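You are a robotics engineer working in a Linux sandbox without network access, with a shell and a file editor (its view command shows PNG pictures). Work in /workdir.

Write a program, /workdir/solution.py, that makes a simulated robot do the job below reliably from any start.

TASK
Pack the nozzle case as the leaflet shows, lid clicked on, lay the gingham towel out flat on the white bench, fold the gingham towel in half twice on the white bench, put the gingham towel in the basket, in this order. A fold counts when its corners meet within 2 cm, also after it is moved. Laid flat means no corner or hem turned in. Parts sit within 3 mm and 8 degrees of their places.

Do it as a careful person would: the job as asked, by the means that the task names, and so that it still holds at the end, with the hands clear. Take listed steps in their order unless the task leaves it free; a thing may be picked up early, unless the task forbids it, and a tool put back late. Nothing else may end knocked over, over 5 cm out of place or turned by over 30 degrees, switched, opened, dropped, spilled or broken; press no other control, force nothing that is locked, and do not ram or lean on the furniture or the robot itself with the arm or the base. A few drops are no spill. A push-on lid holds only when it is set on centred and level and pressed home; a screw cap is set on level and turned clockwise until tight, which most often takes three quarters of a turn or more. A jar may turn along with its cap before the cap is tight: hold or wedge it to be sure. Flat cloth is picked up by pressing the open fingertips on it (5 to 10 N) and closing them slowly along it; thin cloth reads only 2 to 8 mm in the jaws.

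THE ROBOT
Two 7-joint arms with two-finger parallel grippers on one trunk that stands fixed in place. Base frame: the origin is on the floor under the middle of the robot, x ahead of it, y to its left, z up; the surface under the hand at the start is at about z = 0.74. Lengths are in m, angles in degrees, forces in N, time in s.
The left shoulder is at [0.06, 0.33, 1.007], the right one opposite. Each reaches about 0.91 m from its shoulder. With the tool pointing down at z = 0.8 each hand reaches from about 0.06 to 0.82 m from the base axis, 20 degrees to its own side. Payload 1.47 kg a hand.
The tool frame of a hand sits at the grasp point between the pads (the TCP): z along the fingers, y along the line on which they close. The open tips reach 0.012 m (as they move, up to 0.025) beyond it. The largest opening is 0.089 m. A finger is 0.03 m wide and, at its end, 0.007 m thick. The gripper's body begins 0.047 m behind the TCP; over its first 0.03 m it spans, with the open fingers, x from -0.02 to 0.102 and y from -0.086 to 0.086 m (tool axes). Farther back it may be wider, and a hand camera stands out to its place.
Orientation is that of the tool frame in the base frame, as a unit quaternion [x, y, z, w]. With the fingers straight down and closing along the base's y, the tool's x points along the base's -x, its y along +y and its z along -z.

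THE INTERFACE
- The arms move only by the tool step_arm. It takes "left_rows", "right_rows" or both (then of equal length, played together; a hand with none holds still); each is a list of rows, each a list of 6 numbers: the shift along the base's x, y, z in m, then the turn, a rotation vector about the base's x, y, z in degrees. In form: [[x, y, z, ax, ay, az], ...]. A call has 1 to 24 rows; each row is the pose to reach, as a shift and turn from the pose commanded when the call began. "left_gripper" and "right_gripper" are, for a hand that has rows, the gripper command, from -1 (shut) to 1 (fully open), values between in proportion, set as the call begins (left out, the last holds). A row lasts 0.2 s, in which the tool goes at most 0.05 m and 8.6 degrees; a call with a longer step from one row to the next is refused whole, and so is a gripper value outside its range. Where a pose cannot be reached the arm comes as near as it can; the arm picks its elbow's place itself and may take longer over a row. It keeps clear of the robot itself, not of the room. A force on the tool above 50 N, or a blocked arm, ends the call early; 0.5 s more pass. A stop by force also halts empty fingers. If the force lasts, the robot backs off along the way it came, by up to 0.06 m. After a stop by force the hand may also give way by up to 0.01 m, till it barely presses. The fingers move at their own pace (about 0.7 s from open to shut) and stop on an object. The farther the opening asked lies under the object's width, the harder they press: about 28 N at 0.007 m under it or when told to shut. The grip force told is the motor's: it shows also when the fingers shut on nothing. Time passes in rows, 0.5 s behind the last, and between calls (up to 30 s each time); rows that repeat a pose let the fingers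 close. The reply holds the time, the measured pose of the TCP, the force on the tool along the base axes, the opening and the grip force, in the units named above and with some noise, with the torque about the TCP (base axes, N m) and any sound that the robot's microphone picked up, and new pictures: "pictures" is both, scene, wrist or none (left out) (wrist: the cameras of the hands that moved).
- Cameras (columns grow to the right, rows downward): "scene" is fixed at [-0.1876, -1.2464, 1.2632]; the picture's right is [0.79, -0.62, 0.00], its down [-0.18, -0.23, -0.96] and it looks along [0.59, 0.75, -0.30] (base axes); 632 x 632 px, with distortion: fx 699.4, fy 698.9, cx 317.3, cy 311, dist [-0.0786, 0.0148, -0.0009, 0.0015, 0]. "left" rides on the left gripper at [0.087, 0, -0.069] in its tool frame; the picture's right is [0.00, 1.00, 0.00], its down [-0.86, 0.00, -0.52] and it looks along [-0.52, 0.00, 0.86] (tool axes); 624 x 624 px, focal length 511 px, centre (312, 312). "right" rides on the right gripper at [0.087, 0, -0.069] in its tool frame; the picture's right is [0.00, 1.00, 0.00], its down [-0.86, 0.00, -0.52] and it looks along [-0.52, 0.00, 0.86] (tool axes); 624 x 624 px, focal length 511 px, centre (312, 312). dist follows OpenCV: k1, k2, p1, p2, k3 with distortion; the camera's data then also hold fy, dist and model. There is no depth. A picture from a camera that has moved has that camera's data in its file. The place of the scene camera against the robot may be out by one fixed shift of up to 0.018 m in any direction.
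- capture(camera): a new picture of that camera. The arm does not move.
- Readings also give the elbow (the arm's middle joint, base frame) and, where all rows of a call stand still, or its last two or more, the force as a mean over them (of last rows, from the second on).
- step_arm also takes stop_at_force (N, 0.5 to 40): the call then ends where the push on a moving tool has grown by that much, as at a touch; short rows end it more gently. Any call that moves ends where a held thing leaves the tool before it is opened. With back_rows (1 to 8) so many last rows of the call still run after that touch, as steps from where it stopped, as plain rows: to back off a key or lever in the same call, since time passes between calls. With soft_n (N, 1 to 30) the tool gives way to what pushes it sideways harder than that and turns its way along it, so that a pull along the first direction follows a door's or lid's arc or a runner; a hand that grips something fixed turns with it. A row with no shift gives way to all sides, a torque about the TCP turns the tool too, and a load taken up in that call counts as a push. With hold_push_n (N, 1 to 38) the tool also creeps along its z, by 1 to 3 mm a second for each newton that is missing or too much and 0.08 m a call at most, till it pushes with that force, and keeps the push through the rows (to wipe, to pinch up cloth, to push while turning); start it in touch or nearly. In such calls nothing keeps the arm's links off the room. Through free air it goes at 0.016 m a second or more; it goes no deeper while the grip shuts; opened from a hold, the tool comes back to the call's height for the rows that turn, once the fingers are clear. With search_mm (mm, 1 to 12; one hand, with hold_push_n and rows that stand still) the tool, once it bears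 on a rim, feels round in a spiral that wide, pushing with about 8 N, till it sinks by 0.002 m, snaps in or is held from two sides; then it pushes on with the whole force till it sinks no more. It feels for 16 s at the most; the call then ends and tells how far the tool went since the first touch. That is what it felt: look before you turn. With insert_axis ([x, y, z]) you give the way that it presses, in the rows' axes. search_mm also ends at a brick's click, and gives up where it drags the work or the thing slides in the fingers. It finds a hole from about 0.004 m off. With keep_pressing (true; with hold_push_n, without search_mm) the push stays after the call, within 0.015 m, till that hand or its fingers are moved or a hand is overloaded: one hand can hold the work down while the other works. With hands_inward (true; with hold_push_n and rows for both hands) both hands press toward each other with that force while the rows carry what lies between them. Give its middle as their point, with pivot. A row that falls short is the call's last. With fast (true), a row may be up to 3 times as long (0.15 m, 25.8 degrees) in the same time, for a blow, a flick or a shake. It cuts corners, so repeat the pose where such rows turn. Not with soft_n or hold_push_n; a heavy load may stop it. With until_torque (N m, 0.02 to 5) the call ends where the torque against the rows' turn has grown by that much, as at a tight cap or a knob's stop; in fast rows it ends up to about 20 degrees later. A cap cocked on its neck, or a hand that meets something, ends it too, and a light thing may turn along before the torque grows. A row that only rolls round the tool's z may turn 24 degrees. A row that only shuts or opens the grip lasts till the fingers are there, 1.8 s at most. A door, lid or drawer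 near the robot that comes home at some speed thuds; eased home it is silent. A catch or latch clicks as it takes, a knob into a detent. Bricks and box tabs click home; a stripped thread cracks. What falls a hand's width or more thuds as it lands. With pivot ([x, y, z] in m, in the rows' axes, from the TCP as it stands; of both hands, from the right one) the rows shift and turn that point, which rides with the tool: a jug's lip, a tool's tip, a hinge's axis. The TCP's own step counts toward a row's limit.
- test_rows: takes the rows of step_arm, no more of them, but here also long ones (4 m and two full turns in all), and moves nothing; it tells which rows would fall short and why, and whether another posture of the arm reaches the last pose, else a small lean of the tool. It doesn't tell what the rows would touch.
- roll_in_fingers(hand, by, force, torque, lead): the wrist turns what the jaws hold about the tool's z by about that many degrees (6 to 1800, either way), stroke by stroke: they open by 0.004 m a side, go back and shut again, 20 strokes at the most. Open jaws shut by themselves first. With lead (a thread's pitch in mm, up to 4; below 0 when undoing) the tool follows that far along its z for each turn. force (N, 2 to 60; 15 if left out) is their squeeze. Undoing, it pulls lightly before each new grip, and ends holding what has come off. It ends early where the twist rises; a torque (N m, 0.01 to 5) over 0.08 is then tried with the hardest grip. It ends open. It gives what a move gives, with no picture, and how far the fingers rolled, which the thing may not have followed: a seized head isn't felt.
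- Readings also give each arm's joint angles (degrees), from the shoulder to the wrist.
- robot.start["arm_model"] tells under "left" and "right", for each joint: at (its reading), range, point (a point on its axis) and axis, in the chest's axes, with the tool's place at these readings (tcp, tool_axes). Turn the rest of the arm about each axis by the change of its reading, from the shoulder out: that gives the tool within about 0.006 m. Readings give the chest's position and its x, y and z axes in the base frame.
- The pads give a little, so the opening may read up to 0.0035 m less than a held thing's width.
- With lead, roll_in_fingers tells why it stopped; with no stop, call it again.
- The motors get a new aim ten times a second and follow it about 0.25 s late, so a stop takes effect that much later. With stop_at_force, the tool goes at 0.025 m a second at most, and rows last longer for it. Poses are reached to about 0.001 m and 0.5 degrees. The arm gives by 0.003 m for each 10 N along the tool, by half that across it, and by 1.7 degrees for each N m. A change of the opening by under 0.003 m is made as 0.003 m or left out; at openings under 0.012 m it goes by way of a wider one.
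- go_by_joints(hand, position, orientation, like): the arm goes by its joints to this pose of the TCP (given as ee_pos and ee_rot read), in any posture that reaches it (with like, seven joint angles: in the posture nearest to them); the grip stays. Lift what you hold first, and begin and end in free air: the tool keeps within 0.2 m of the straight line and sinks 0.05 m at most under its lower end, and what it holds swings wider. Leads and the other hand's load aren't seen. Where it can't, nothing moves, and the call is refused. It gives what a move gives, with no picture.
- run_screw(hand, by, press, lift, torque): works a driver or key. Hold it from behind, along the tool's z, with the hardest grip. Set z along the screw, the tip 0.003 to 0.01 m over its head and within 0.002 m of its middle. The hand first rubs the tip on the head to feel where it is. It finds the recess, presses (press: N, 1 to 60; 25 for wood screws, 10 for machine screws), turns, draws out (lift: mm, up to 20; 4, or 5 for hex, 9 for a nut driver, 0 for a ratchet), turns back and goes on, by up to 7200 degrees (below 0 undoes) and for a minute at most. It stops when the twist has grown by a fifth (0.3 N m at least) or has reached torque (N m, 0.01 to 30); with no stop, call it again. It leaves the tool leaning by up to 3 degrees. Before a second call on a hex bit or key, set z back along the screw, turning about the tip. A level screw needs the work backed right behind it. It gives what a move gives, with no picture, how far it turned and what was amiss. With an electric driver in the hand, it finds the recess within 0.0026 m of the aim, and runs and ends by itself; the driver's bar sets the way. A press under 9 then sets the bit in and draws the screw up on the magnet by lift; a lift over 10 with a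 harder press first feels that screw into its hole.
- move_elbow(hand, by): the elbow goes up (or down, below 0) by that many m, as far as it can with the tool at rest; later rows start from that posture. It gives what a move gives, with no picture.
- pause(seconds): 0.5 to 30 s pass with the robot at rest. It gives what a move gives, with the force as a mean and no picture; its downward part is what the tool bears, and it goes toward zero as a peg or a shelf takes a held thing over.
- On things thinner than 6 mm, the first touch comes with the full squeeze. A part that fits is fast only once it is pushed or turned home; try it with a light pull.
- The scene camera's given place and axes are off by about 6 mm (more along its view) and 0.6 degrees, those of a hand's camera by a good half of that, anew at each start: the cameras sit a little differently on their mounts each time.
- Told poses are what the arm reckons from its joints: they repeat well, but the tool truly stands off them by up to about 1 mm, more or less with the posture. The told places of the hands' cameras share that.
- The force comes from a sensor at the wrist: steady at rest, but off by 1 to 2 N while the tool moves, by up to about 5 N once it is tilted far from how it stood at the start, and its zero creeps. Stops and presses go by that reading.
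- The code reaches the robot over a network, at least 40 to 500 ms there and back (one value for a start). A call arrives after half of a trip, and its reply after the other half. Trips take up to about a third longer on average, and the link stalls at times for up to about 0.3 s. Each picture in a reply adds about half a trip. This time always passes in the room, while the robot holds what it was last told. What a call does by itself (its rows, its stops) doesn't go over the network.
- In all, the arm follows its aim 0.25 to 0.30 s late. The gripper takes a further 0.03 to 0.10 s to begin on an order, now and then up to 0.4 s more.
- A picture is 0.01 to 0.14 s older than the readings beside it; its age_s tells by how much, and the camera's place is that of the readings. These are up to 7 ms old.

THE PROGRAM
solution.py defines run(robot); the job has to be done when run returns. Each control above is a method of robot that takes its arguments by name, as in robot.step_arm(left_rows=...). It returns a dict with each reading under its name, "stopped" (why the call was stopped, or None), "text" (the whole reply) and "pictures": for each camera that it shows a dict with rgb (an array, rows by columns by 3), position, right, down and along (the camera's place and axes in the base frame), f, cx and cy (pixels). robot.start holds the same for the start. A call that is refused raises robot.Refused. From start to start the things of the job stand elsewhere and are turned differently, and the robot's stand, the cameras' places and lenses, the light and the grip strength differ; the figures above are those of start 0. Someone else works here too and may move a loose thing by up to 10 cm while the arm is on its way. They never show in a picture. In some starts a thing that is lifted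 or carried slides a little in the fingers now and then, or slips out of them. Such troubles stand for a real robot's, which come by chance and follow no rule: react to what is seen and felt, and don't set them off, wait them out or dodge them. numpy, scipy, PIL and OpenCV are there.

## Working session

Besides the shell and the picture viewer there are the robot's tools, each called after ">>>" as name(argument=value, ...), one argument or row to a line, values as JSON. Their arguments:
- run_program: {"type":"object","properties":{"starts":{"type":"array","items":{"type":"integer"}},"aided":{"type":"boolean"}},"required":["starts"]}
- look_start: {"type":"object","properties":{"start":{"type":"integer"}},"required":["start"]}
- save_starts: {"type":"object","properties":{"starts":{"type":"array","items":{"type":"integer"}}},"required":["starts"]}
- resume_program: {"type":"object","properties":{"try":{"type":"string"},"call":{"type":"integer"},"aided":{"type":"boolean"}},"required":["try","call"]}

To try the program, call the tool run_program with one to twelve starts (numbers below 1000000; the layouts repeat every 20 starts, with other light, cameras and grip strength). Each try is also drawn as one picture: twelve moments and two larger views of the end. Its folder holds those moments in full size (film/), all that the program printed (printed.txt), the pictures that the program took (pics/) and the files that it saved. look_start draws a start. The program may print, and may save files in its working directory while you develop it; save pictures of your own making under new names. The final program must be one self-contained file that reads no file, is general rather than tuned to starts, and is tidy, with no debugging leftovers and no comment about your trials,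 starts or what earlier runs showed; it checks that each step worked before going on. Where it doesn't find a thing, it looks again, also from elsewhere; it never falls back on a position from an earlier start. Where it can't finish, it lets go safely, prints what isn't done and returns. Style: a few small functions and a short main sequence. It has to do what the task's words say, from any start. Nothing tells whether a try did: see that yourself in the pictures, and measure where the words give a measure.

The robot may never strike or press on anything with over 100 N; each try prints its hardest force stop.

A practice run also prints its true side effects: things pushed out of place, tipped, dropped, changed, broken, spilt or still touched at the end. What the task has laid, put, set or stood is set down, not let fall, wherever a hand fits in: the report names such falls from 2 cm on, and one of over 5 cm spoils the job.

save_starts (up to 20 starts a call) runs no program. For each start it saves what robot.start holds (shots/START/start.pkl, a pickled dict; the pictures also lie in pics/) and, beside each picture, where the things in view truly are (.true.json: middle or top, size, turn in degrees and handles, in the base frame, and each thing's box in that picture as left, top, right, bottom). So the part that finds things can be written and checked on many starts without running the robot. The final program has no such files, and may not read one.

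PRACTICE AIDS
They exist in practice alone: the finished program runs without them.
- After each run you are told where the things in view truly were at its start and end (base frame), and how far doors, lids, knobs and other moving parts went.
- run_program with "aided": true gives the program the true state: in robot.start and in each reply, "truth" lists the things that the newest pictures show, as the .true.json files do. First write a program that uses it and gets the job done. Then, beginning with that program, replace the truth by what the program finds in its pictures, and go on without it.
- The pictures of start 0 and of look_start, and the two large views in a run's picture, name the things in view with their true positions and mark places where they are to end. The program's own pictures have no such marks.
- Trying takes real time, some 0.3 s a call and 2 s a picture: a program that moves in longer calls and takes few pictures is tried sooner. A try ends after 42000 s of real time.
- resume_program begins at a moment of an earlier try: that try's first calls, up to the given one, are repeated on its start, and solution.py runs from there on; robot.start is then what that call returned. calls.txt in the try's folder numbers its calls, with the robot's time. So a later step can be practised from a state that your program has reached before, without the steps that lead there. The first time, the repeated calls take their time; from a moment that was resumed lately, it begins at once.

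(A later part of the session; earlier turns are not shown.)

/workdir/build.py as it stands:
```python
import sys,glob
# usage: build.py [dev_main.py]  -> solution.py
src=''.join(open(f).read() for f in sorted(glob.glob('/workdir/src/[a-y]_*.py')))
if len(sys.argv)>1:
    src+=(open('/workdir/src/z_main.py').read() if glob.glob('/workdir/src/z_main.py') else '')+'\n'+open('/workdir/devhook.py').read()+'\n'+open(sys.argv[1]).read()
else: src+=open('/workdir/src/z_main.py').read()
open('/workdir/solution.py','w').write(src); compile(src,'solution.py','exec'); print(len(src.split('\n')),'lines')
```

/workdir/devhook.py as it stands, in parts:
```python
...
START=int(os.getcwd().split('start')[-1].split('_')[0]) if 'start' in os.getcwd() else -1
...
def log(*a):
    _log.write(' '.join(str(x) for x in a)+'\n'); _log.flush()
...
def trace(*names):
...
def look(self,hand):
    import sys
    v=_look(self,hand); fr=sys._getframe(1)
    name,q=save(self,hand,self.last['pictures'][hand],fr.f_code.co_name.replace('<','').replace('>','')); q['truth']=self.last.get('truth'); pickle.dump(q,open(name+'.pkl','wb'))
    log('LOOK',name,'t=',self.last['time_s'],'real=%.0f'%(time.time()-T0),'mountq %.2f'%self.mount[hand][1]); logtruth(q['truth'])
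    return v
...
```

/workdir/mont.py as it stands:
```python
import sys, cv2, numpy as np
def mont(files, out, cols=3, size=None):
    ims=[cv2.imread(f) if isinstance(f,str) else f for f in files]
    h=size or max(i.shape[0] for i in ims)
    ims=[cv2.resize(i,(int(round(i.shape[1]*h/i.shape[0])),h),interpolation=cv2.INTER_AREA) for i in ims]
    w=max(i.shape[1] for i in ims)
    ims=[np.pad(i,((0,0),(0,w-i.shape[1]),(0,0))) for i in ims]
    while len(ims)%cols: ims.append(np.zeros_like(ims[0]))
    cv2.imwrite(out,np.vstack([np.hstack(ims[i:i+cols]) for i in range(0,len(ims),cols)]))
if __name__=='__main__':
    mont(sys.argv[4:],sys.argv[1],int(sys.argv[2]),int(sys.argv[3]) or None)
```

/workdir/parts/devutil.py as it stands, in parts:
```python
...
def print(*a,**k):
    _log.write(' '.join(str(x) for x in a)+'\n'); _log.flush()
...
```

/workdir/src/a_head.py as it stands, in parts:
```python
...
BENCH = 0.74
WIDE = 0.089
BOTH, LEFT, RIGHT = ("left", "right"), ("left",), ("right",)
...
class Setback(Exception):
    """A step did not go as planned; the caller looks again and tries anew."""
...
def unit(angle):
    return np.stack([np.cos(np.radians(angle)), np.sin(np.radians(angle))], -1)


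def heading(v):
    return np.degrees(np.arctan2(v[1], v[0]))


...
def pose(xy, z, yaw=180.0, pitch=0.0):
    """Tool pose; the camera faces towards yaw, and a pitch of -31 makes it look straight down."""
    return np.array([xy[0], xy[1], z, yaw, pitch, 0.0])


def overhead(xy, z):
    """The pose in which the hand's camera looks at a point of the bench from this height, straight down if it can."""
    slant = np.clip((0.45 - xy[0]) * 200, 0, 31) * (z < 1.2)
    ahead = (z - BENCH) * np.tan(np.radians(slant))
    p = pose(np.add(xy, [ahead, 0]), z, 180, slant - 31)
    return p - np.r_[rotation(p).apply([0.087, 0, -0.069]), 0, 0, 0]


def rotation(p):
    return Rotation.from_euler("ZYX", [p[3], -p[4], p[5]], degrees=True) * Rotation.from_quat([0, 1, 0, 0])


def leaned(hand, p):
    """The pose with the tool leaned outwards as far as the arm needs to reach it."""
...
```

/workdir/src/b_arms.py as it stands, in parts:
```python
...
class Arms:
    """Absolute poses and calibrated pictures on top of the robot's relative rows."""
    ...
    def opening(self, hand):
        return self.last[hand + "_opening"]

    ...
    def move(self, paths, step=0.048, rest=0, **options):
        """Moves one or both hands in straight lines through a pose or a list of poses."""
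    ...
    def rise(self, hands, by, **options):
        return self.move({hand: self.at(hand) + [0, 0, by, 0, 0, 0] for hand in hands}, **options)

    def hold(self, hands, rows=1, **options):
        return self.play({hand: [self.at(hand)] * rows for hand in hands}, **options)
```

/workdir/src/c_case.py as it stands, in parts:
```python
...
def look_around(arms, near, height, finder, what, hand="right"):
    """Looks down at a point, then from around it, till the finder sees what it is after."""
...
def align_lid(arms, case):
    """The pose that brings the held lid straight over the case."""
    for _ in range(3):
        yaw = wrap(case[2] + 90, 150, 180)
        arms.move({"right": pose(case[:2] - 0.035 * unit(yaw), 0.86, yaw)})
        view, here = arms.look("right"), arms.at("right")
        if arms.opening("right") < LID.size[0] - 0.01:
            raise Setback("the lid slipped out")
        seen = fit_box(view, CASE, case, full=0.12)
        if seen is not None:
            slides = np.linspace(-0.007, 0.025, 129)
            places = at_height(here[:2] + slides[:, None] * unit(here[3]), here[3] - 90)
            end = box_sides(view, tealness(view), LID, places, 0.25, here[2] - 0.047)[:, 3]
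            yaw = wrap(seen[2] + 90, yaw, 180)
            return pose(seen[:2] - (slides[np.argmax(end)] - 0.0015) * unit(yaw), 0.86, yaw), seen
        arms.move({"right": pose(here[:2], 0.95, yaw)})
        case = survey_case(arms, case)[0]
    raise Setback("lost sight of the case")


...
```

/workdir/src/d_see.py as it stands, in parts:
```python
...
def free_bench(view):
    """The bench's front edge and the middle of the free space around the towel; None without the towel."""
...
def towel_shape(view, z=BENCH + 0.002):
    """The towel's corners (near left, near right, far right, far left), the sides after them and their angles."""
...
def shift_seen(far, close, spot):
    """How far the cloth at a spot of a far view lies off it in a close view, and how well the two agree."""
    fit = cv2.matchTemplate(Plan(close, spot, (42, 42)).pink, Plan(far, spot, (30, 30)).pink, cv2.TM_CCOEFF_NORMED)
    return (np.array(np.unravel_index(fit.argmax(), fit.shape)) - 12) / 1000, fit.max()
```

```bash
cd /workdir && sed -i 's/(slides\[np.argmax(end)\] - 0.0015)/(slides[np.argmax(end)] + 0.0015)/' src/c_case.py && cat > src/e_towel.py <<'E'
# ---------------------------------------------------------------- handling cloth; a grip holds each hand's fingertip pose

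FINGER, CLOTH = 0.0245, BENCH + 0.005


def by_tips(hand, p, lift=0.0):
    """The pose of the TCP that puts the fingertips at a pose, or that much over it."""
    q = leaned(hand, p + [0, 0, lift + FINGER, 0, 0, 0])
    return np.r_[p[:3] + [0, 0, lift] - rotation(q).apply([0, 0, FINGER]), q[3:]]


def reach(arms, grip, lifts, **options):
    return arms.move({hand: [by_tips(hand, p, lift) for lift in lifts] for hand, p in grip.items()}, **options)


def carry(arms, grip, stops, **options):
    """Moves the hands as one through stops: x, y and z of their middle, and its turn. Returns the new grip."""
    middle = np.mean(list(grip.values()), 0)[:3]
    way = np.array([np.r_[middle, 0], *stops])
    way = np.vstack([np.linspace(a, b, int(abs(b[3] - a[3]) / 14) + 2)[1:] for a, b in zip(way, way[1:])])
    turns = Rotation.from_euler("z", way[:, 3:], degrees=True)
    paths = {hand: np.c_[way[:, :3] + turns.apply(p[:3] - middle), way[:, 3] + p[3], np.tile(p[4:], (len(way), 1))]
             for hand, p in grip.items()}
    arms.move({hand: [by_tips(hand, p) for p in path] for hand, path in paths.items()}, **options)
    return {hand: path[-1] for hand, path in paths.items()}


def overview(arms, bench):
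    """The left hand's view of the whole free space, with the right hand out of its way."""
    arms.move({"left": overhead((bench.front + 0.11, bench.middle), 1.3),
               "right": pose((max(bench.front + 0.12, 0.4), bench.middle - 0.35), 0.92)}, width=WIDE)
    return arms.look("left")


def find_bench(arms):
    bench = Bench(0.3, 0.05)
    for _ in range(4):
        guess, bench = bench, free_bench(overview(arms, bench))
        if bench is None:
            bench = look_around(arms, np.add(guess, [0.2, 0]), 0.5, free_bench, "towel", "left")[0]
        if np.abs(np.subtract(guess, bench)).max() < 0.03:
            break
    return bench


def hover(arms, view, grip, width):
    """Brings the open hands over the spots of a view and corrects these by a close look."""
    reach(arms, grip, [0.08], width=width)
    for hand, p in grip.items():
        shift, agreement = shift_seen(view, arms.look(hand), p[:2])
        if agreement > 0.6:
            p[:2] += shift


def pinch(arms, grip, width, least, push=6):
    """Presses the open fingertips on the cloth and slowly draws it up between them."""
    reach(arms, grip, [0.03, 0])
    arms.hold(grip, rows=3, hold_push_n=push)
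    for step in [*np.arange(width - 0.012, 0.0115, -0.012), 0]:
        arms.hold(grip, rows=1 if step else 2, hold_push_n=push, width=step)
    if min(arms.opening(hand) for hand in grip) < least:
        raise Setback("missed the towel")


def release(arms, grip):
    arms.hold(grip, width=0.03)
    reach(arms, grip, [0.07])


def stretch(arms, grip):
    """Moves the hands apart till the edge between them is just taut."""
    def pull():
        arms.hold(BOTH, rows=3)
        return (arms.last["right_contact_force"][1] - arms.last["left_contact_force"][1]) / 2

    def spaced(gap):
        middle = (grip["left"][1] + grip["right"][1]) / 2
        return {hand: np.r_[p[0], middle + np.sign(p[1] - middle) * gap / 2, p[2:]] for hand, p in grip.items()}
    slack = pull()
    reach(arms, spaced(0.48), [0], step=0.01, stop_at_force=3)
    gap = arms.at("left")[1] - arms.at("right")[1]
    while pull() - slack > 1.2 and gap > 0.2:
        gap -= 0.008
        reach(arms, spaced(gap), [0])
    return spaced(gap)


def lay(arms, grip, length, start, end, turn=0.0, rest=0, **options):
    """Lands the foot of the hanging cloth at start and draws it out flat, the hands ending at end."""
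    way = np.subtract(end, start) / np.linalg.norm(np.subtract(end, start))
    grip = carry(arms, grip, [(*start - 0.04 * way * 0, BENCH + length + 0.035, turn)], rest=rest)
    return carry(arms, grip, [(*start + 0.08 * way, BENCH + length - 0.02, 0), (*end - 0.04 * way, BENCH + 0.035, 0),
                              (*end, BENCH + 0.008, 0)], **options)


def edge_of(a, b):
    """Unit vectors along the edge from b to a and across it, away from the robot, and the edge's turn."""
    turn = heading(a - b) - 90
    return unit(turn + 90), unit(turn), turn


def wipe(arms, shape):
    """Smooths the near hem outwards from both sides at once, so that the towel stays where it is."""
    along, across, turn = edge_of(*shape.corners[:2])
    grip = {hand: pose(corner + 0.014 * across - 0.08 * side * along, CLOTH, 180 + turn)
            for hand, corner, side in zip(BOTH, shape.corners, (1, -1))}
    reach(arms, grip, [0.06, 0], width=0)
    arms.hold(BOTH, rows=4, hold_push_n=3)
    arms.move({hand: arms.at(hand) + np.r_[0.09 * side * along, 0, 0, 0, 0] for hand, side in zip(BOTH, (1, -1))},
              step=0.012, hold_push_n=3)
    arms.rise(BOTH, 0.06)


E
cat > m_cloth.py <<'E'
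DRY=False
trace('free_bench','find_basket','shift_seen')
def state(arms,bench,tag):
    view=overview(arms,bench); s=towel_shape(view)
    if DRY: return view,None
    log('STATE',tag,np.round(s.sides*1000).astype(int).tolist(),np.round(s.angles).astype(int).tolist(),'%.3f'%(s.area/TOWEL.prod())); return view,s
def fake(bench,x0,dx,dy,y=None):
    y=bench.middle if y is None else y
    return Shape(np.array([[x0,y+dy/2],[x0,y-dy/2],[x0+dx,y-dy/2],[x0+dx,y+dy/2]]),np.array([dy,dx,dy,dx]),np.full(4,90),dx*dy)
def spread(arms,bench,view,s,mode):
    along,across,turn=edge_of(*s.corners[:2]); f,m=bench
    if s.area<0.6*TOWEL.prod():
        grip={'left':pose(s.corners[0]+[0,-0.011],CLOTH,180),'right':pose(s.corners[1]+[0.004,0.004],CLOTH,180)}; turn0=0
    else:
        grip={'left':pose(s.corners[0]+0.012*(across-along),CLOTH,90+turn),'right':pose(s.corners[1]+0.012*(across+along),CLOTH,270+turn)}
    hover(arms,view,grip,0.04); pinch(arms,grip,0.04,0.0008)
    turn=edge_of(grip['left'][:2],grip['right'][:2])[2]; gap=np.linalg.norm(grip['left'][:2]-grip['right'][:2])-0.02
    high={h:pose((f+0.22,m+k*gap/2),1.085,round(grip[h][3]/90)*90) for h,k in zip(BOTH,(1,-1))}
    arms.move({h:[by_tips(h,grip[h],0.05),by_tips(h,high[h])] for h in BOTH})
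    grip=stretch(arms,high); log('GAP %.0f'%((grip['left'][1]-grip['right'][1])*1000)); scene(arms,'taut')
    far,near=np.array([f+0.385,m]),np.array([f+0.055,m])
    if mode=='flip': grip=lay(arms,grip,0.3,np.array([max(f+0.02,0.29),m]),np.array([f+0.34,m]),step=0.045)
    elif mode=='fast': grip=lay(arms,grip,0.3,far,near,step=0.09,fast=True)
    else: grip=lay(arms,grip,0.3,far,near,step=0.048)
    release(arms,grip)
def is_flat(s): return np.all(s.angles<112) and np.all(s.sides>np.tile(TOWEL,2)-[0.018,0.013,0.018,0.013])
def fold1(arms,bench,view,s,width,fast):
    f,m=bench; ml,mr=s.corners[[0,3]].mean(0),s.corners[[1,2]].mean(0); along,across,turn=edge_of(ml,mr)
    grip={'left':pose(ml-0.018*along,CLOTH,90+turn),'right':pose(mr+0.018*along,CLOTH,270+turn)}
    hover(arms,view,grip,width); pinch(arms,grip,width,0.0008); scene(arms,'pinched1')
    c=(ml+mr)/2; grip=carry(arms,grip,[(*c,CLOTH+0.02,0),(*c,BENCH+0.19,0)],step=0.035)
    end=np.array([np.clip(0.36,f+0.06,f+0.15),m])
    release(arms,lay(arms,grip,0.156,end+[0.235,0],end,-turn,**({'step':0.08,'fast':True} if fast else {'step':0.045})))
def fold2(arms,bench,view,s,width,two,fast):
    f,m=bench; near,far=s.corners[:2].mean(0),s.corners[2:].mean(0); along,across,turn=edge_of(s.corners[[0,3]].mean(0),s.corners[[1,2]].mean(0)); c=(near+far)/2
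    side=1 if c[1]<0.03 else -1; d=np.linalg.norm(far-near)/2-0.02
    if two:
        a,b=('left','right')[::side]
        grip={a:pose(c+d*across,CLOTH+0.003,180+turn,10),b:pose(c-d*across,CLOTH+0.006,180+turn,-25)}
        arms.move({h:by_tips(h,grip[h]+[0,0.13*k,0,0,0,0],0.13) for h,k in zip(BOTH,(1,-1))})
    else: grip={'left':pose(c,CLOTH,180+turn)}; side=1
    hover(arms,view,grip,width); pinch(arms,grip,width,0.0008); scene(arms,'pinched2')
    y=np.clip(0.02,m-0.12,m+0.12)
    grip=carry(arms,grip,[(*c,CLOTH+0.02,0),(*c,BENCH+0.28,0),(f+0.25,y,BENCH+0.28,90*side-turn)],step=0.04,rest=2); scene(arms,'hang2')
    end=np.array([f+0.06,y])
    grip=lay(arms,grip,0.236,end+[0.32,0],end,**({'step':0.08,'fast':True} if fast else {'step':0.045})); release(arms,grip)
    if two: arms.move({h:arms.at(h)+[0,0.1*k,0.05,0,0,0] for h,k in zip(BOTH,(1,-1))})
    return y
def to_basket(arms,bench,view,s,B,mode):
    along,across,turn=edge_of(*s.corners[:2]); c=s.corners[:2].mean(0)
    grip={'left':pose(c+[0.004,-0.002,0.01][mode]*across,CLOTH+0.002,90+turn)}
    hover(arms,view,grip,0.04); scene(arms,'lip')
    if mode==1: pinch(arms,grip,0.04,0.0008,push=3)
    else:
        reach(arms,grip,[0.03,0.002]); arms.hold(LEFT,width=0.02); arms.hold(LEFT,rows=2,width=0)
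    u=unit(B[2]); b=B[:2]; c=grip['left'][:2]
    grip=carry(arms,grip,[(*c,CLOTH+0.02,0),(*c+0.1*across,BENCH+0.2,0),(*c+0.12*across,1.06,0)],step=0.035); scene(arms,'lifted')
    def at(d,z,roll): return by_tips('left',np.r_[b+d*u,z,90+B[2],0,roll])
    arms.move({'left':[at(-0.12,1.06,ROLL),at(-0.19,1.05,ROLL),at(-0.19,0.99,ROLL)]},step=0.035,rest=2); scene(arms,'rim')
    arms.move({'left':[at(-0.1,0.97,ROLL/2),at(0,0.88,0),at(0.08,0.79,-ROLL/2),at(0.115,0.762,-ROLL/2)]},step=0.035); scene(arms,'in')
    arms.hold(LEFT,width=0.03); arms.move({'left':at(0.1,0.87,-ROLL/2)})
    arms.move({'left':overhead(b-[0.04,0],1.15)},width=WIDE); arms.look('left')
ROLL=-25
def body(arms):
    v=START%100-12
    bench=find_bench(arms); log('BENCH',bench); f,m=bench
    view,s=state(arms,bench,'start')
    if DRY:
        spread(arms,bench,view,fake(bench,f+0.15,0.1,0.28),'flip'); state(arms,bench,''); spread(arms,bench,view,fake(bench,f+0.04,0.312,0.46),'fast'); wipe(arms,fake(bench,f+0.04,0.312,0.46))
    else:
        for k in range(3):
            spread(arms,bench,view,s,['slow','fast','flip'][v%3] if k==0 else 'flip' if k==1 and v%3<2 and s.angles[2:].max()>112 else ['slow','fast'][v%2])
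            view,s=state(arms,bench,f'spread{k}')
            if s.angles[2:].max()<112 and not is_flat(s) and s.area>0.92*TOWEL.prod() and not (k==0 and v%3==2):
                wipe(arms,s); view,s=state(arms,bench,f'wiped{k}')
            if is_flat(s): break
    width=[0.028,0.045][v//3%2]
    fold1(arms,bench,view,s or fake(bench,f+0.04,0.312,0.473),width,v%2); view,s=state(arms,bench,'fold1')
    y=fold2(arms,bench,view,s or fake(bench,np.clip(0.36,f+0.06,f+0.15),0.156,0.473),width,DRY or v%4!=3,v%2)
    state(arms,bench,'') if DRY else None
    view,s=state(arms,bench,'fold2')
    B=look_around(arms,(f+0.17,m+0.39),0.45,find_basket,'basket','left')[0]
    to_basket(arms,bench,view,s or fake(bench,f+0.06,0.236,0.156,y),B,v%3)
def run(robot):
    arms=Arms(robot); log(arms.mount)
    try: body(arms); print('done',arms.last['time_s'])
    except Setback as e:
        log('SETBACK',e); print('setback',str(e)[:80]); scene(arms,'setback')
E
cat m_cloth.py > m_dry.py && cat >> m_dry.py <<'E'
DRY=True
scene=lambda *a: None
_p2=Arms.play
def play2(self,rows,width=None,**o):
    o.pop('hold_push_n',None); o.pop('stop_at_force',None)
    rows={h:[np.r_[p[:2],max(p[2],0.815),p[3:]] for p in r] for h,r in rows.items()}
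    try: return _p2(self,rows,width,**o)
    except Setback as e:
        import traceback; log('SHORT',[f.name for f in traceback.extract_stack()[-6:-1]],e,{h:r[-1] for h,r in rows.items()},[l for l in self.last['text'].split('\n') if 'short' in l or 'reach' in l or 'near' in l])
Arms.play=play2
def pinch(arms,grip,*a,**k): reach(arms,grip,[0])
def stretch(arms,grip):
    m=(grip['left'][1]+grip['right'][1])/2; g={h:np.r_[p[0],m+np.sign(p[1]-m)*0.225,p[2:]] for h,p in grip.items()}; reach(arms,g,[0]); return g
def hover(arms,view,grip,width): reach(arms,grip,[0.08],width=width)
def state(arms,bench,tag):
    arms.move({"left": overhead((bench.front + 0.11, bench.middle), 1.3),"right": pose((max(bench.front + 0.12, 0.4), bench.middle - 0.35), 0.92)}, width=WIDE); return None,None
E
python - <<'E'
exec(open('/workdir/dev.py').read())
print(rotation(np.array([0,0,0,90,0,-25.])).apply([0,0,1]), rotation(np.array([0,0,0,180,-25,0.])).apply([0,0,1]))
E
python build.py m_dry.py
```

```text
[ 0.42 -0.   -0.91] [ 0.42 -0.   -0.91]
815 lines
```

```bash
cd /workdir && sed -i 's/^ROLL=-25/ROLL=25/' m_cloth.py m_dry.py && python build.py m_dry.py
```

```text
815 lines
```

>>> run_program(
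  starts=[406,418,413,414,416],
  aided=true,
)

```text
start 406: the program ran to its end; ended at 131 s after 62 calls; force stops 0; side effects: none; picture: runs/013_start406/film.png
truly, at the start (base frame, m): nozzle case middle [0.503, -0.208, 0.76], turned -94.0 degrees; large piping nozzle middle [0.423, -0.138, 0.764], turned -94.0 degrees; large piping nozzle middle [0.355, -0.177, 0.764], turned -94.0 degrees; large piping nozzle middle [0.417, -0.224, 0.764], turned -94.0 degrees; large piping nozzle middle [0.35, -0.263, 0.764], turned -94.0 degrees; small piping nozzle middle [0.358, -0.134, 0.759], turned -94.0 degrees; small piping nozzle middle [0.42, -0.181, 0.759], turned -94.0 degrees; small piping nozzle middle [0.352, -0.22, 0.759], turned -94.0 degrees; small piping nozzle middle [0.415, -0.267, 0.759], turned -94.0 degrees; nozzle case lid middle [0.588, -0.213, 0.769], turned -94.0 degrees; gingham towel middle [0.454, 0.123, 0.762], its own corners [[0.441, 0.147, 0.741], [0.523, 0.0, 0.745], [0.374, 0.018, 0.741], [0.417, 0.293, 0.761]], 21% lying open; white bench top [0.596, 0.145, 0.74], turned -90.0 degrees; basket top [0.476, 0.564, 0.745], turned -90.0 degrees; draining tray middle [0.464, -0.205, 0.744], turned -94.0 degrees; nozzle leaflet middle [0.773, 0.165, 0.873], turned -100.0 degrees
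truly, at the end (base frame, m): nozzle case middle [0.503, -0.208, 0.76], turned -94.0 degrees; large piping nozzle middle [0.423, -0.138, 0.764], turned -94.0 degrees; large piping nozzle middle [0.355, -0.177, 0.764], turned -94.0 degrees; large piping nozzle middle [0.417, -0.224, 0.764], turned -94.0 degrees; large piping nozzle middle [0.35, -0.263, 0.764], turned -94.0 degrees; small piping nozzle middle [0.358, -0.134, 0.759], turned -94.0 degrees; small piping nozzle middle [0.42, -0.181, 0.759], turned -94.0 degrees; small piping nozzle middle [0.352, -0.22, 0.759], turned -94.0 degrees; small piping nozzle middle [0.415, -0.267, 0.759], turned -94.0 degrees; nozzle case lid middle [0.588, -0.213, 0.769], turned -94.0 degrees; gingham towel middle [0.454, 0.123, 0.762], its own corners [[0.441, 0.147, 0.741], [0.523, 0.0, 0.745], [0.374, 0.018, 0.741], [0.417, 0.293, 0.761]], 21% lying open; white bench top [0.596, 0.145, 0.74], turned -90.0 degrees; basket top [0.476, 0.564, 0.745], turned -90.0 degrees; draining tray middle [0.464, -0.205, 0.744], turned -94.0 degrees; basket middle [0.476, 0.564, 0.762], turned -90.0 degrees
done 131.0

start 418: the program ran to its end; ended at 120 s after 62 calls; force stops 0; side effects: none; picture: runs/013_start418/film.png
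truly, at the start (base frame, m): nozzle case middle [0.45, -0.24, 0.76], turned -89.0 degrees; large piping nozzle middle [0.365, -0.176, 0.764], turned -89.0 degrees; large piping nozzle middle [0.3, -0.22, 0.764], turned -89.0 degrees; large piping nozzle middle [0.366, -0.262, 0.764], turned -89.0 degrees; large piping nozzle middle [0.301, -0.306, 0.764], turned -89.0 degrees; small piping nozzle middle [0.3, -0.177, 0.759], turned -89.0 degrees; small piping nozzle middle [0.365, -0.219, 0.759], turned -89.0 degrees; small piping nozzle middle [0.301, -0.263, 0.759], turned -89.0 degrees; small piping nozzle middle [0.366, -0.305, 0.759], turned -89.0 degrees; nozzle case lid middle [0.535, -0.239, 0.769], turned -89.0 degrees; gingham towel middle [0.404, 0.123, 0.762], its own corners [[0.391, 0.147, 0.741], [0.473, 0.0, 0.745], [0.324, 0.018, 0.741], [0.367, 0.293, 0.761]], 21% lying open; white bench top [0.546, 0.145, 0.74], turned -90.0 degrees; draining tray middle [0.41, -0.24, 0.744], turned -89.0 degrees; nozzle leaflet middle [0.714, 0.114, 0.873], turned -99.0 degrees
truly, at the end (base frame, m): nozzle case middle [0.45, -0.24, 0.76], turned -89.0 degrees; large piping nozzle middle [0.365, -0.176, 0.764], turned -89.0 degrees; large piping nozzle middle [0.3, -0.22, 0.764], turned -89.0 degrees; large piping nozzle middle [0.366, -0.262, 0.764], turned -89.0 degrees; large piping nozzle middle [0.301, -0.306, 0.764], turned -89.0 degrees; small piping nozzle middle [0.3, -0.177, 0.759], turned -89.0 degrees; small piping nozzle middle [0.365, -0.219, 0.759], turned -89.0 degrees; small piping nozzle middle [0.301, -0.263, 0.759], turned -89.0 degrees; small piping nozzle middle [0.366, -0.305, 0.759], turned -89.0 degrees; nozzle case lid middle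 [0.535, -0.239, 0.769], turned -89.0 degrees; gingham towel middle [0.404, 0.123, 0.762], its own corners [[0.391, 0.147, 0.741], [0.473, 0.0, 0.745], [0.324, 0.018, 0.741], [0.367, 0.293, 0.761]], 21% lying open; white bench top [0.546, 0.145, 0.74], turned -90.0 degrees; basket top [0.413, 0.528, 0.745], turned -89.0 degrees; draining tray middle [0.41, -0.24, 0.744], turned -89.0 degrees; basket middle [0.413, 0.528, 0.762], turned -89.0 degrees; purple t-shirt middle [0.733, 0.594, 0.776], its own corners (two of the hem, then the upper outer ends) [[0.74, 0.515, 0.745], [0.731, 0.587, 0.745], [0.832, 0.643, 0.745], [0.658, 0.539, 0.745]], the middle of its top edge [0.757, 0.678, 0.749], 20% lying open
done 119.7

start 413: the program ran to its end; ended at 143 s after 59 calls; force stops 0; side effects: none; picture: runs/013_start413/film.png
truly, at the start (base frame, m): nozzle case middle [0.453, -0.385, 0.76], turned -93.0 degrees; large piping nozzle middle [0.372, -0.316, 0.764], turned -93.0 degrees; large piping nozzle middle [0.305, -0.355, 0.764], turned -93.0 degrees; large piping nozzle middle [0.367, -0.402, 0.764], turned -93.0 degrees; large piping nozzle middle [0.3, -0.441, 0.764], turned -93.0 degrees; small piping nozzle middle [0.307, -0.312, 0.759], turned -93.0 degrees; small piping nozzle middle [0.37, -0.359, 0.759], turned -93.0 degrees; small piping nozzle middle [0.302, -0.398, 0.759], turned -93.0 degrees; small piping nozzle middle [0.365, -0.445, 0.759], turned -93.0 degrees; nozzle case lid middle [0.538, -0.39, 0.769], turned -93.0 degrees; gingham towel middle [0.404, -0.027, 0.762], its own corners [[0.391, -0.002, 0.741], [0.473, -0.15, 0.745], [0.324, -0.132, 0.741], [0.367, 0.143, 0.761]], 21% lying open; white bench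 top [0.546, -0.005, 0.74], turned -90.0 degrees; nozzle leaflet middle [0.716, -0.041, 0.873], turned -84.0 degrees; draining tray middle [0.413, -0.383, 0.744], turned -93.0 degrees
truly, at the end (base frame, m): nozzle case middle [0.453, -0.385, 0.76], turned -93.0 degrees; large piping nozzle middle [0.372, -0.316, 0.764], turned -93.0 degrees; large piping nozzle middle [0.305, -0.355, 0.764], turned -93.0 degrees; large piping nozzle middle [0.367, -0.402, 0.764], turned -93.0 degrees; large piping nozzle middle [0.3, -0.441, 0.764], turned -93.0 degrees; small piping nozzle middle [0.307, -0.312, 0.759], turned -93.0 degrees; small piping nozzle middle [0.37, -0.359, 0.759], turned -93.0 degrees; small piping nozzle middle [0.302, -0.398, 0.759], turned -93.0 degrees; small piping nozzle middle [0.365, -0.445, 0.759], turned -93.0 degrees; nozzle case lid middle [0.538, -0.39, 0.769], turned -93.0 degrees; gingham towel middle [0.404, -0.027, 0.762], its own corners [[0.391, -0.002, 0.741], [0.473, -0.15, 0.745], [0.324, -0.132, 0.741], [0.367, 0.143, 0.761]], 21% lying open; white bench top [0.546, -0.005, 0.74], turned -90.0 degrees; basket top [0.399, 0.371, 0.745], turned -89.0 degrees; draining tray middle [0.413, -0.383, 0.744], turned -93.0 degrees; basket middle [0.399, 0.371, 0.762], turned -89.0 degrees; purple t-shirt middle [0.703, 0.413, 0.776], its own corners (two of the hem, then the upper outer ends) [[0.71, 0.334, 0.745], [0.701, 0.406, 0.745], [0.803, 0.462, 0.745], [0.628, 0.358, 0.745]], the middle of its top edge [0.728, 0.497, 0.749], 21% lying open
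done 143.0

start 414: the program ran to its end; ended at 138 s after 59 calls; force stops 0; side effects: none; picture: runs/013_start414/film.png
truly, at the start (base frame, m): nozzle case middle [0.651, -0.28, 0.76], turned -90.0 degrees; large piping nozzle middle [0.566, -0.216, 0.764], turned -90.0 degrees; large piping nozzle middle [0.501, -0.259, 0.764], turned -90.0 degrees; large piping nozzle middle [0.566, -0.302, 0.764], turned -90.0 degrees; large piping nozzle middle [0.501, -0.345, 0.764], turned -90.0 degrees; small piping nozzle middle [0.501, -0.216, 0.759], turned -90.0 degrees; small piping nozzle middle [0.566, -0.259, 0.759], turned -90.0 degrees; small piping nozzle middle [0.501, -0.302, 0.759], turned -90.0 degrees; small piping nozzle middle [0.566, -0.345, 0.759], turned -90.0 degrees; nozzle case lid middle [0.736, -0.28, 0.769], turned -90.0 degrees; gingham towel middle [0.604, 0.073, 0.762], its own corners [[0.591, 0.097, 0.741], [0.673, -0.05, 0.745], [0.524, -0.032, 0.741], [0.567, 0.243, 0.761]], 21% lying open; white bench top [0.746, 0.095, 0.74], turned -90.0 degrees; draining tray middle [0.611, -0.28, 0.744], turned -90.0 degrees
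truly, at the end (base frame, m): nozzle case middle [0.651, -0.28, 0.76], turned -90.0 degrees; large piping nozzle middle [0.566, -0.216, 0.764], turned -90.0 degrees; large piping nozzle middle [0.501, -0.259, 0.764], turned -90.0 degrees; large piping nozzle middle [0.566, -0.302, 0.764], turned -90.0 degrees; large piping nozzle middle [0.501, -0.345, 0.764], turned -90.0 degrees; small piping nozzle middle [0.501, -0.216, 0.759], turned -90.0 degrees; small piping nozzle middle [0.566, -0.259, 0.759], turned -90.0 degrees; small piping nozzle middle [0.501, -0.302, 0.759], turned -90.0 degrees; small piping nozzle middle [0.566, -0.345, 0.759], turned -90.0 degrees; nozzle case lid middle [0.736, -0.28, 0.769], turned -90.0 degrees; gingham towel middle [0.604, 0.073, 0.76], its own corners [[0.591, 0.097, 0.741], [0.673, -0.05, 0.745], [0.524, -0.032, 0.741], [0.566, 0.243, 0.76]], 22% lying open; basket top [0.591, 0.497, 0.745], turned -88.0 degrees; draining tray middle [0.611, -0.28, 0.744], turned -90.0 degrees; basket middle [0.591, 0.497, 0.762], turned -88.0 degrees
done 138.0

start 416: the program ran to its end; ended at 126 s after 57 calls; force stops 0; side effects: none; picture: runs/013_start416/film.png
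truly, at the start (base frame, m): nozzle case middle [0.601, -0.38, 0.76], turned -90.0 degrees; large piping nozzle middle [0.516, -0.315, 0.764], turned -90.0 degrees; large piping nozzle middle [0.451, -0.358, 0.764], turned -90.0 degrees; large piping nozzle middle [0.516, -0.401, 0.764], turned -90.0 degrees; large piping nozzle middle [0.451, -0.444, 0.764], turned -90.0 degrees; small piping nozzle middle [0.451, -0.315, 0.759], turned -90.0 degrees; small piping nozzle middle [0.516, -0.358, 0.759], turned -90.0 degrees; small piping nozzle middle [0.451, -0.401, 0.759], turned -90.0 degrees; small piping nozzle middle [0.516, -0.444, 0.759], turned -90.0 degrees; nozzle case lid middle [0.686, -0.38, 0.769], turned -90.0 degrees; gingham towel middle [0.554, -0.027, 0.762], its own corners [[0.541, -0.002, 0.741], [0.623, -0.15, 0.745], [0.474, -0.132, 0.741], [0.517, 0.143, 0.761]], 21% lying open; white bench top [0.696, -0.005, 0.74], turned -90.0 degrees; draining tray middle [0.561, -0.38, 0.744], turned -90.0 degrees
truly, at the end (base frame, m): nozzle case middle [0.601, -0.38, 0.76], turned -90.0 degrees; large piping nozzle middle [0.516, -0.315, 0.764], turned -90.0 degrees; large piping nozzle middle [0.451, -0.358, 0.764], turned -90.0 degrees; large piping nozzle middle [0.516, -0.401, 0.764], turned -90.0 degrees; large piping nozzle middle [0.451, -0.444, 0.764], turned -90.0 degrees; small piping nozzle middle [0.451, -0.315, 0.759], turned -90.0 degrees; small piping nozzle middle [0.516, -0.358, 0.759], turned -90.0 degrees; small piping nozzle middle [0.451, -0.401, 0.759], turned -90.0 degrees; small piping nozzle middle [0.516, -0.444, 0.759], turned -90.0 degrees; nozzle case lid middle [0.686, -0.38, 0.769], turned -90.0 degrees;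 gingham towel middle [0.554, -0.026, 0.761], its own corners [[0.541, -0.002, 0.741], [0.623, -0.15, 0.745], [0.474, -0.132, 0.741], [0.516, 0.143, 0.761]], 21% lying open; white bench top [0.696, -0.005, 0.74], turned -90.0 degrees; basket top [0.541, 0.351, 0.745], turned -99.0 degrees; draining tray middle [0.561, -0.38, 0.744], turned -90.0 degrees; basket middle [0.541, 0.351, 0.762], turned -99.0 degrees
done 125.5
```

```bash
cd /workdir && for d in runs/013_*; do echo $d; grep -h "BENCH\|SHORT\|STOP\|find_basket" $d/log.txt | cut -c1-420; done; tail -75 runs/013_start413/log.txt | grep -v TRUE | cut -c1-130
```

```text
runs/013_start406
BENCH Bench(front=np.float64(0.24871942475708733), middle=np.float64(0.1712123200312452))
  > find_basket () = [0.4784 0.5635 0.    ]
runs/013_start413
BENCH Bench(front=np.float64(0.19415627350251488), middle=np.float64(-0.015670889872732796))
  > find_basket () = [0.3951 0.3709 0.6511]
    132.8 l[0.2916, 0.3435, 1.0813]y91 F[0.8, -0.2, -0.2] o40.4   STOP stopped in row 12 (left hand): the arm was blocked (forearm on something outside); the commanded pose is now t
SHORT ['<module>', 'run', 'body', 'to_basket', 'move'] stopped in row 12 (left hand): the arm was blocked (forearm on something outside); the commanded pose is now the measured one {'left': array([ 0.2155,  0.3689,  1.0122, 90.6511,  0.    , 25.    ])} []
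    135.1 l[0.2918, 0.3446, 1.0664]y90 F[0.3, -0.4, -0.4] o40.4   STOP stopped in row 2 (left hand): the arm was blocked; the commanded pose is now the measured one
SHORT ['<module>', 'run', 'body', 'to_basket', 'move'] stopped in row 2 (left hand): the arm was blocked; the commanded pose is now the measured one {'left': array([  0.5048,   0.3721,   0.815 ,  90.6511,   0.    , -12.5   ])} []
runs/013_start414
BENCH Bench(front=np.float64(0.3955878944272977), middle=np.float64(0.09434795661960829))
  > find_basket () = [0.5904 0.4968 2.5448]
runs/013_start416
BENCH Bench(front=np.float64(0.3482319311456904), middle=np.float64(-0.03709360424382718))
  > find_basket () = [ 0.5426  0.3507 -9.6052]
runs/013_start418
BENCH Bench(front=np.float64(0.19758308218735712), middle=np.float64(0.13329656608758195))
  > find_basket () = [0.4145 0.5295 1.5275]
  > free_bench () = (0.1945 0.0469)
    11.0 l[0.2649, 0.0471, 1.1958]y180 F[-0.7, -0.1, 0.1] o88.8 r[0.4006, -0.3022, 0.9202]y180 F[0.5, -0.1, 0.1] o88.8 w0.089  
LOOK 002_left_overview t= 12.1 real=39 mountq 0.72
  > free_bench () = (0.1934 -0.0145)
    14.5 l[0.2643, -0.0141, 1.197]y180 F[-0.8, 0.0, 0.2] o88.8 r[0.3998, -0.3653, 0.9202]y180 F[0.1, 0.1, 0.0] o88.8 w0.089  
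LOOK 003_left_overview t= 15.6 real=52 mountq 0.72
  > free_bench () = (0.1942 -0.0157)
BENCH Bench(front=np.float64(0.19415627350251488), middle=np.float64(-0.015670889872732796))
    17.0 l[0.2653, -0.0156, 1.1953]y180 F[-0.9, 0.1, 0.2] o88.8 r[0.3996, -0.3652, 0.919]y180 F[0.1, -0.2, 0.0] o88.8 w0.089  
    20.4 l[0.3451, 0.1133, 0.8509]y180 F[-0.2, 0.0, -0.3] o40.0 r[0.3483, -0.1524, 0.8501]y180 F[0.3, 0.0, -0.3] o39.6 w0.040  
    22.4 l[0.3428, 0.1128, 0.8141]y180 F[0.1, 0.1, 0.0] o40.0 r[0.3483, -0.1514, 0.8149]y180 F[0.2, -0.1, 0.1] o39.6   
    24.9 l[0.415, 0.1072, 1.1086]y180 F[0.2, 0.0, -0.2] o40.0 r[0.4148, -0.1383, 1.1104]y180 F[0.2, 0.1, 0.1] o39.6   
    26.6 l[0.4134, 0.2096, 1.1105]y180 F[0.1, -0.1, 0.1] o40.0 r[0.4134, -0.2412, 1.1087]y180 F[0.1, -0.4, 0.2] o39.6   
GAP 450
    28.8 l[0.2916, 0.2089, 1.0989]y180 F[-0.2, -0.1, 0.2] o40.0 r[0.2906, -0.24, 1.0993]y180 F[0.1, 0.0, -0.3] o39.6   
    32.9 l[0.5331, 0.2093, 0.8151]y180 F[-0.1, -0.1, -0.1] o40.0 r[0.5338, -0.241, 0.816]y180 F[0.1, 0.1, -0.1] o39.6   
    34.2 l[0.5331, 0.2093, 0.8151]y180 F[-0.2, -0.1, -0.1] o30.0 r[0.5337, -0.241, 0.8158]y180 F[0.0, 0.1, -0.1] o29.6 w0.030  
    35.4 l[0.5341, 0.2089, 0.843]y180 F[0.1, -0.2, 0.1] o30.0 r[0.5344, -0.2404, 0.8422]y180 F[0.0, 0.0, -0.1] o29.6   
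    39.2 l[0.266, -0.0148, 1.1947]y180 F[-1.0, 0.3, 0.3] o88.8 r[0.4009, -0.3651, 0.9193]y180 F[-0.2, -0.4, -0.3] o88.8 w0.089  
    43.0 l[0.2454, 0.2019, 0.8499]y90 F[0.0, -0.1, 0.0] o39.3 r[0.2458, -0.2345, 0.8499]y270 F[0.1, -0.5, 0.6] o39.6 w0.040  
    45.1 l[0.246, 0.2016, 0.8158]y90 F[0.0, -0.1, -0.2] o39.3 r[0.2463, -0.2331, 0.8151]y270 F[-0.3, -0.2, 0.2] o39.6   
    48.3 l[0.4141, 0.1929, 1.1086]y90 F[0.1, -0.3, -0.1] o39.3 r[0.4132, -0.2243, 1.1095]y270 F[-0.2, -0.1, 0.1] o39.6   
    50.2 l[0.4141, 0.21, 1.1104]y90 F[0.0, -0.3, -0.2] o39.3 r[0.4148, -0.2407, 1.109]y270 F[0.0, -0.2, 0.0] o39.6   
GAP 450
    52.7 l[0.5795, 0.2085, 1.099]y90 F[0.0, -0.2, 0.0] o39.3 r[0.5791, -0.2408, 1.1009]y270 F[-0.1, -0.4, 0.0] o39.6   
    55.7 l[0.2493, 0.2095, 0.8147]y90 F[-0.1, -0.1, -0.1] o39.3 r[0.2495, -0.2397, 0.8145]y270 F[0.1, -0.7, -0.1] o39.6  {'fast': 
    57.7 l[0.2497, 0.2096, 0.8157]y90 F[0.0, -0.1, -0.2] o30.4 r[0.2488, -0.2406, 0.8145]y270 F[-0.1, -0.4, -0.3] o29.6 w0.030  
    58.9 l[0.2488, 0.2091, 0.8421]y90 F[0.2, -0.3, -0.1] o30.4 r[0.2489, -0.2415, 0.8424]y270 F[-0.3, -0.5, -0.4] o29.6   
    62.8 l[0.2482, 0.1337, 0.8146]y180 F[0.2, -0.2, 0.1] o0.0 r[0.2486, -0.165, 0.815]y180 F[-0.1, -0.2, -0.1] o0.0 w0.000  
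    64.4 l[0.2481, 0.1337, 0.8147]y180 F[-0.1, -0.2, -0.1] o0.0 r[0.2486, -0.165, 0.8151]y180 F[-0.4, 0.0, 0.2] o0.0   
    67.0 l[0.2477, 0.2245, 0.8157]y180 F[0.0, -0.5, 0.0] o0.0 r[0.2483, -0.2549, 0.8147]y180 F[-0.2, -0.2, 0.3] o0.0   
    68.3 l[0.2478, 0.2244, 0.8754]y180 F[0.1, -0.1, -0.1] o0.0 r[0.2481, -0.255, 0.8749]y180 F[-0.3, -0.4, 0.0] o0.0   
    71.9 l[0.3914, 0.2025, 0.8503]y90 F[-0.3, 0.0, -0.3] o27.9 r[0.391, -0.2341, 0.8499]y270 F[-0.3, -0.1, 0.4] o27.9 w0.028  
    73.2 l[0.3893, 0.2028, 0.8151]y90 F[-0.1, -0.2, 0.0] o27.9 r[0.39, -0.2343, 0.8149]y270 F[-0.3, -0.3, 0.0] o27.9   
    75.4 l[0.3905, 0.2034, 0.9543]y90 F[0.1, -0.2, -0.4] o27.9 r[0.3902, -0.2343, 0.9549]y270 F[0.1, 0.0, 0.0] o27.9   
    77.8 l[0.5791, 0.2029, 0.9547]y90 F[0.0, 0.0, 0.1] o27.9 r[0.5791, -0.2342, 0.9559]y270 F[-0.8, -0.1, -0.3] o27.9   
    80.5 l[0.3441, 0.2024, 0.8151]y90 F[0.2, -0.1, -0.1] o27.9 r[0.3452, -0.2344, 0.8144]y270 F[-0.5, -0.5, -0.7] o27.9  {'fast': 
    82.1 l[0.3442, 0.2024, 0.8152]y90 F[0.0, -0.2, 0.0] o30.8 r[0.3451, -0.2343, 0.8145]y270 F[-0.4, -0.6, -0.5] o30.8 w0.030  
    83.3 l[0.3441, 0.2025, 0.8432]y90 F[0.1, -0.5, -0.3] o30.8 r[0.3443, -0.2341, 0.8432]y270 F[-0.5, -0.4, -0.2] o30.8   
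    87.8 l[0.2648, -0.0146, 1.1959]y180 F[-0.9, -0.1, 0.2] o88.8 r[0.3988, -0.3648, 0.919]y180 F[-0.1, -0.1, -0.2] o88.8 w0.089  
    91.2 l[0.4842, 0.1125, 0.9025]y180 F[0.2, -0.1, -0.4] o88.8 r[0.3546, -0.1462, 0.9042]y180 F[0.1, -0.1, -0.5] o88.8   
    93.4 l[0.4856, -0.0142, 0.852]y180 F[0.0, -0.2, 0.0] o27.6 r[0.3534, -0.0153, 0.8522]y180 F[0.0, -0.4, -0.1] o27.6 w0.028  
    95.5 l[0.4834, -0.0163, 0.815]y180 F[0.2, -0.2, -0.3] o27.6 r[0.3545, -0.0168, 0.8151]y180 F[0.2, -0.4, -1.0] o27.6   
    101.2 l[0.4441, 0.082, 1.0426]y270 F[0.2, -0.2, -0.2] o27.6 r[0.4439, -0.0481, 1.0438]y270 F[-0.2, -0.4, 0.0] o27.6   
    103.4 l[0.5734, 0.0821, 1.0336]y270 F[0.1, -0.3, 0.1] o27.6 r[0.5729, -0.047, 1.0356]y270 F[-0.1, -0.3, -0.1] o27.6   
    106.5 l[0.256, 0.0827, 0.8143]y270 F[-0.1, -0.6, 0.2] o27.6 r[0.2556, -0.0493, 0.8144]y270 F[-0.2, -0.1, 0.0] o27.6  {'fast': 
    108.2 l[0.256, 0.0826, 0.8153]y270 F[-0.2, -0.2, 0.0] o30.8 r[0.2556, -0.0492, 0.8145]y270 F[-0.2, -0.1, 0.1] o30.8 w0.030  
    109.2 l[0.2536, 0.0822, 0.8406]y270 F[0.2, -0.6, 0.0] o30.8 r[0.2538, -0.0486, 0.8423]y270 F[0.1, -0.5, 0.9] o30.8   
    110.7 l[0.2527, 0.1821, 0.89]y270 F[-0.4, -0.3, 0.1] o30.8 r[0.2536, -0.1489, 0.8926]y270 F[-0.5, -0.1, 0.0] o30.8   
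    114.7 l[0.2661, -0.0157, 1.1974]y180 F[-1.0, -0.3, 0.3] o88.8 r[0.401, -0.3653, 0.9198]y180 F[-0.1, 0.1, -0.1] o88.8 w0.089  
    115.8 l[0.2653, -0.0156, 1.195]y180 F[-0.5, -0.3, 0.0] o88.8 r[0.4002, -0.366, 0.9195]y180 F[-0.4, 0.1, -0.4] o88.8 w0.089  
    119.4 l[0.4348, 0.3741, 1.1019]y180 F[-0.2, 0.0, -0.1] o88.8   
LOOK 004_left_look_around t= 121.3 real=371 mountq 0.72
  > find_basket () = [0.3951 0.3709 0.6511]
    125.2 l[0.2518, 0.0205, 0.852]y90 F[0.0, 0.0, -0.2] o40.4 w0.040  
    126.5 l[0.2527, 0.0204, 0.8145]y90 F[0.0, 0.0, 0.0] o40.4   
    129.6 l[0.3721, 0.0203, 1.0849]y90 F[0.1, -0.3, -0.1] o40.4   
    132.8 l[0.2916, 0.3435, 1.0813]y91 F[0.8, -0.2, -0.2] o40.4   STOP stopped in row 12 (left hand): the arm was blocked (forearm
SHORT ['<module>', 'run', 'body', 'to_basket', 'move'] stopped in row 12 (left hand): the arm was blocked (forearm on something ou
    135.1 l[0.2918, 0.3446, 1.0664]y90 F[0.3, -0.4, -0.4] o40.4   STOP stopped in row 2 (left hand): the arm was blocked; the comm
SHORT ['<module>', 'run', 'body', 'to_basket', 'move'] stopped in row 2 (left hand): the arm was blocked; the commanded pose is no
    136.4 l[0.2918, 0.3446, 1.0664]y90 F[0.4, 0.0, -0.2] o30.4 w0.030  
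    138.4 l[0.4901, 0.3721, 0.8935]y91 F[-0.5, -0.4, 0.3] o30.4   
    141.9 l[0.4253, 0.3705, 1.0649]y180 F[-0.4, 0.2, 0.2] o88.8 w0.089  
LOOK 005_left_to_basket t= 143.0 real=434 mountq 0.72
```

```bash
cd /workdir && ls runs/013_start413/film | head -20; tail -12 runs/013_start413/calls.txt | cut -c1-250; python mont.py v/a.png 2 630 $(ls runs/013_start413/film/*.png | sed -n '11,12p')
```

```text
00_0s.png
01_11s.png
02_22s.png
03_34s.png
04_45s.png
05_56s.png
06_75s.png
07_88s.png
08_101s.png
09_115s.png
10_130s.png
11_143s.png
48 115.8 s step_arm
49 119.4 s step_arm
50 121.3 s step_arm
51 125.2 s step_arm
52 126.5 s step_arm
53 129.6 s step_arm
54 132.8 s step_arm
55 135.1 s step_arm
56 136.4 s step_arm
57 138.4 s step_arm
58 141.9 s step_arm
59 143.0 s step_arm
```

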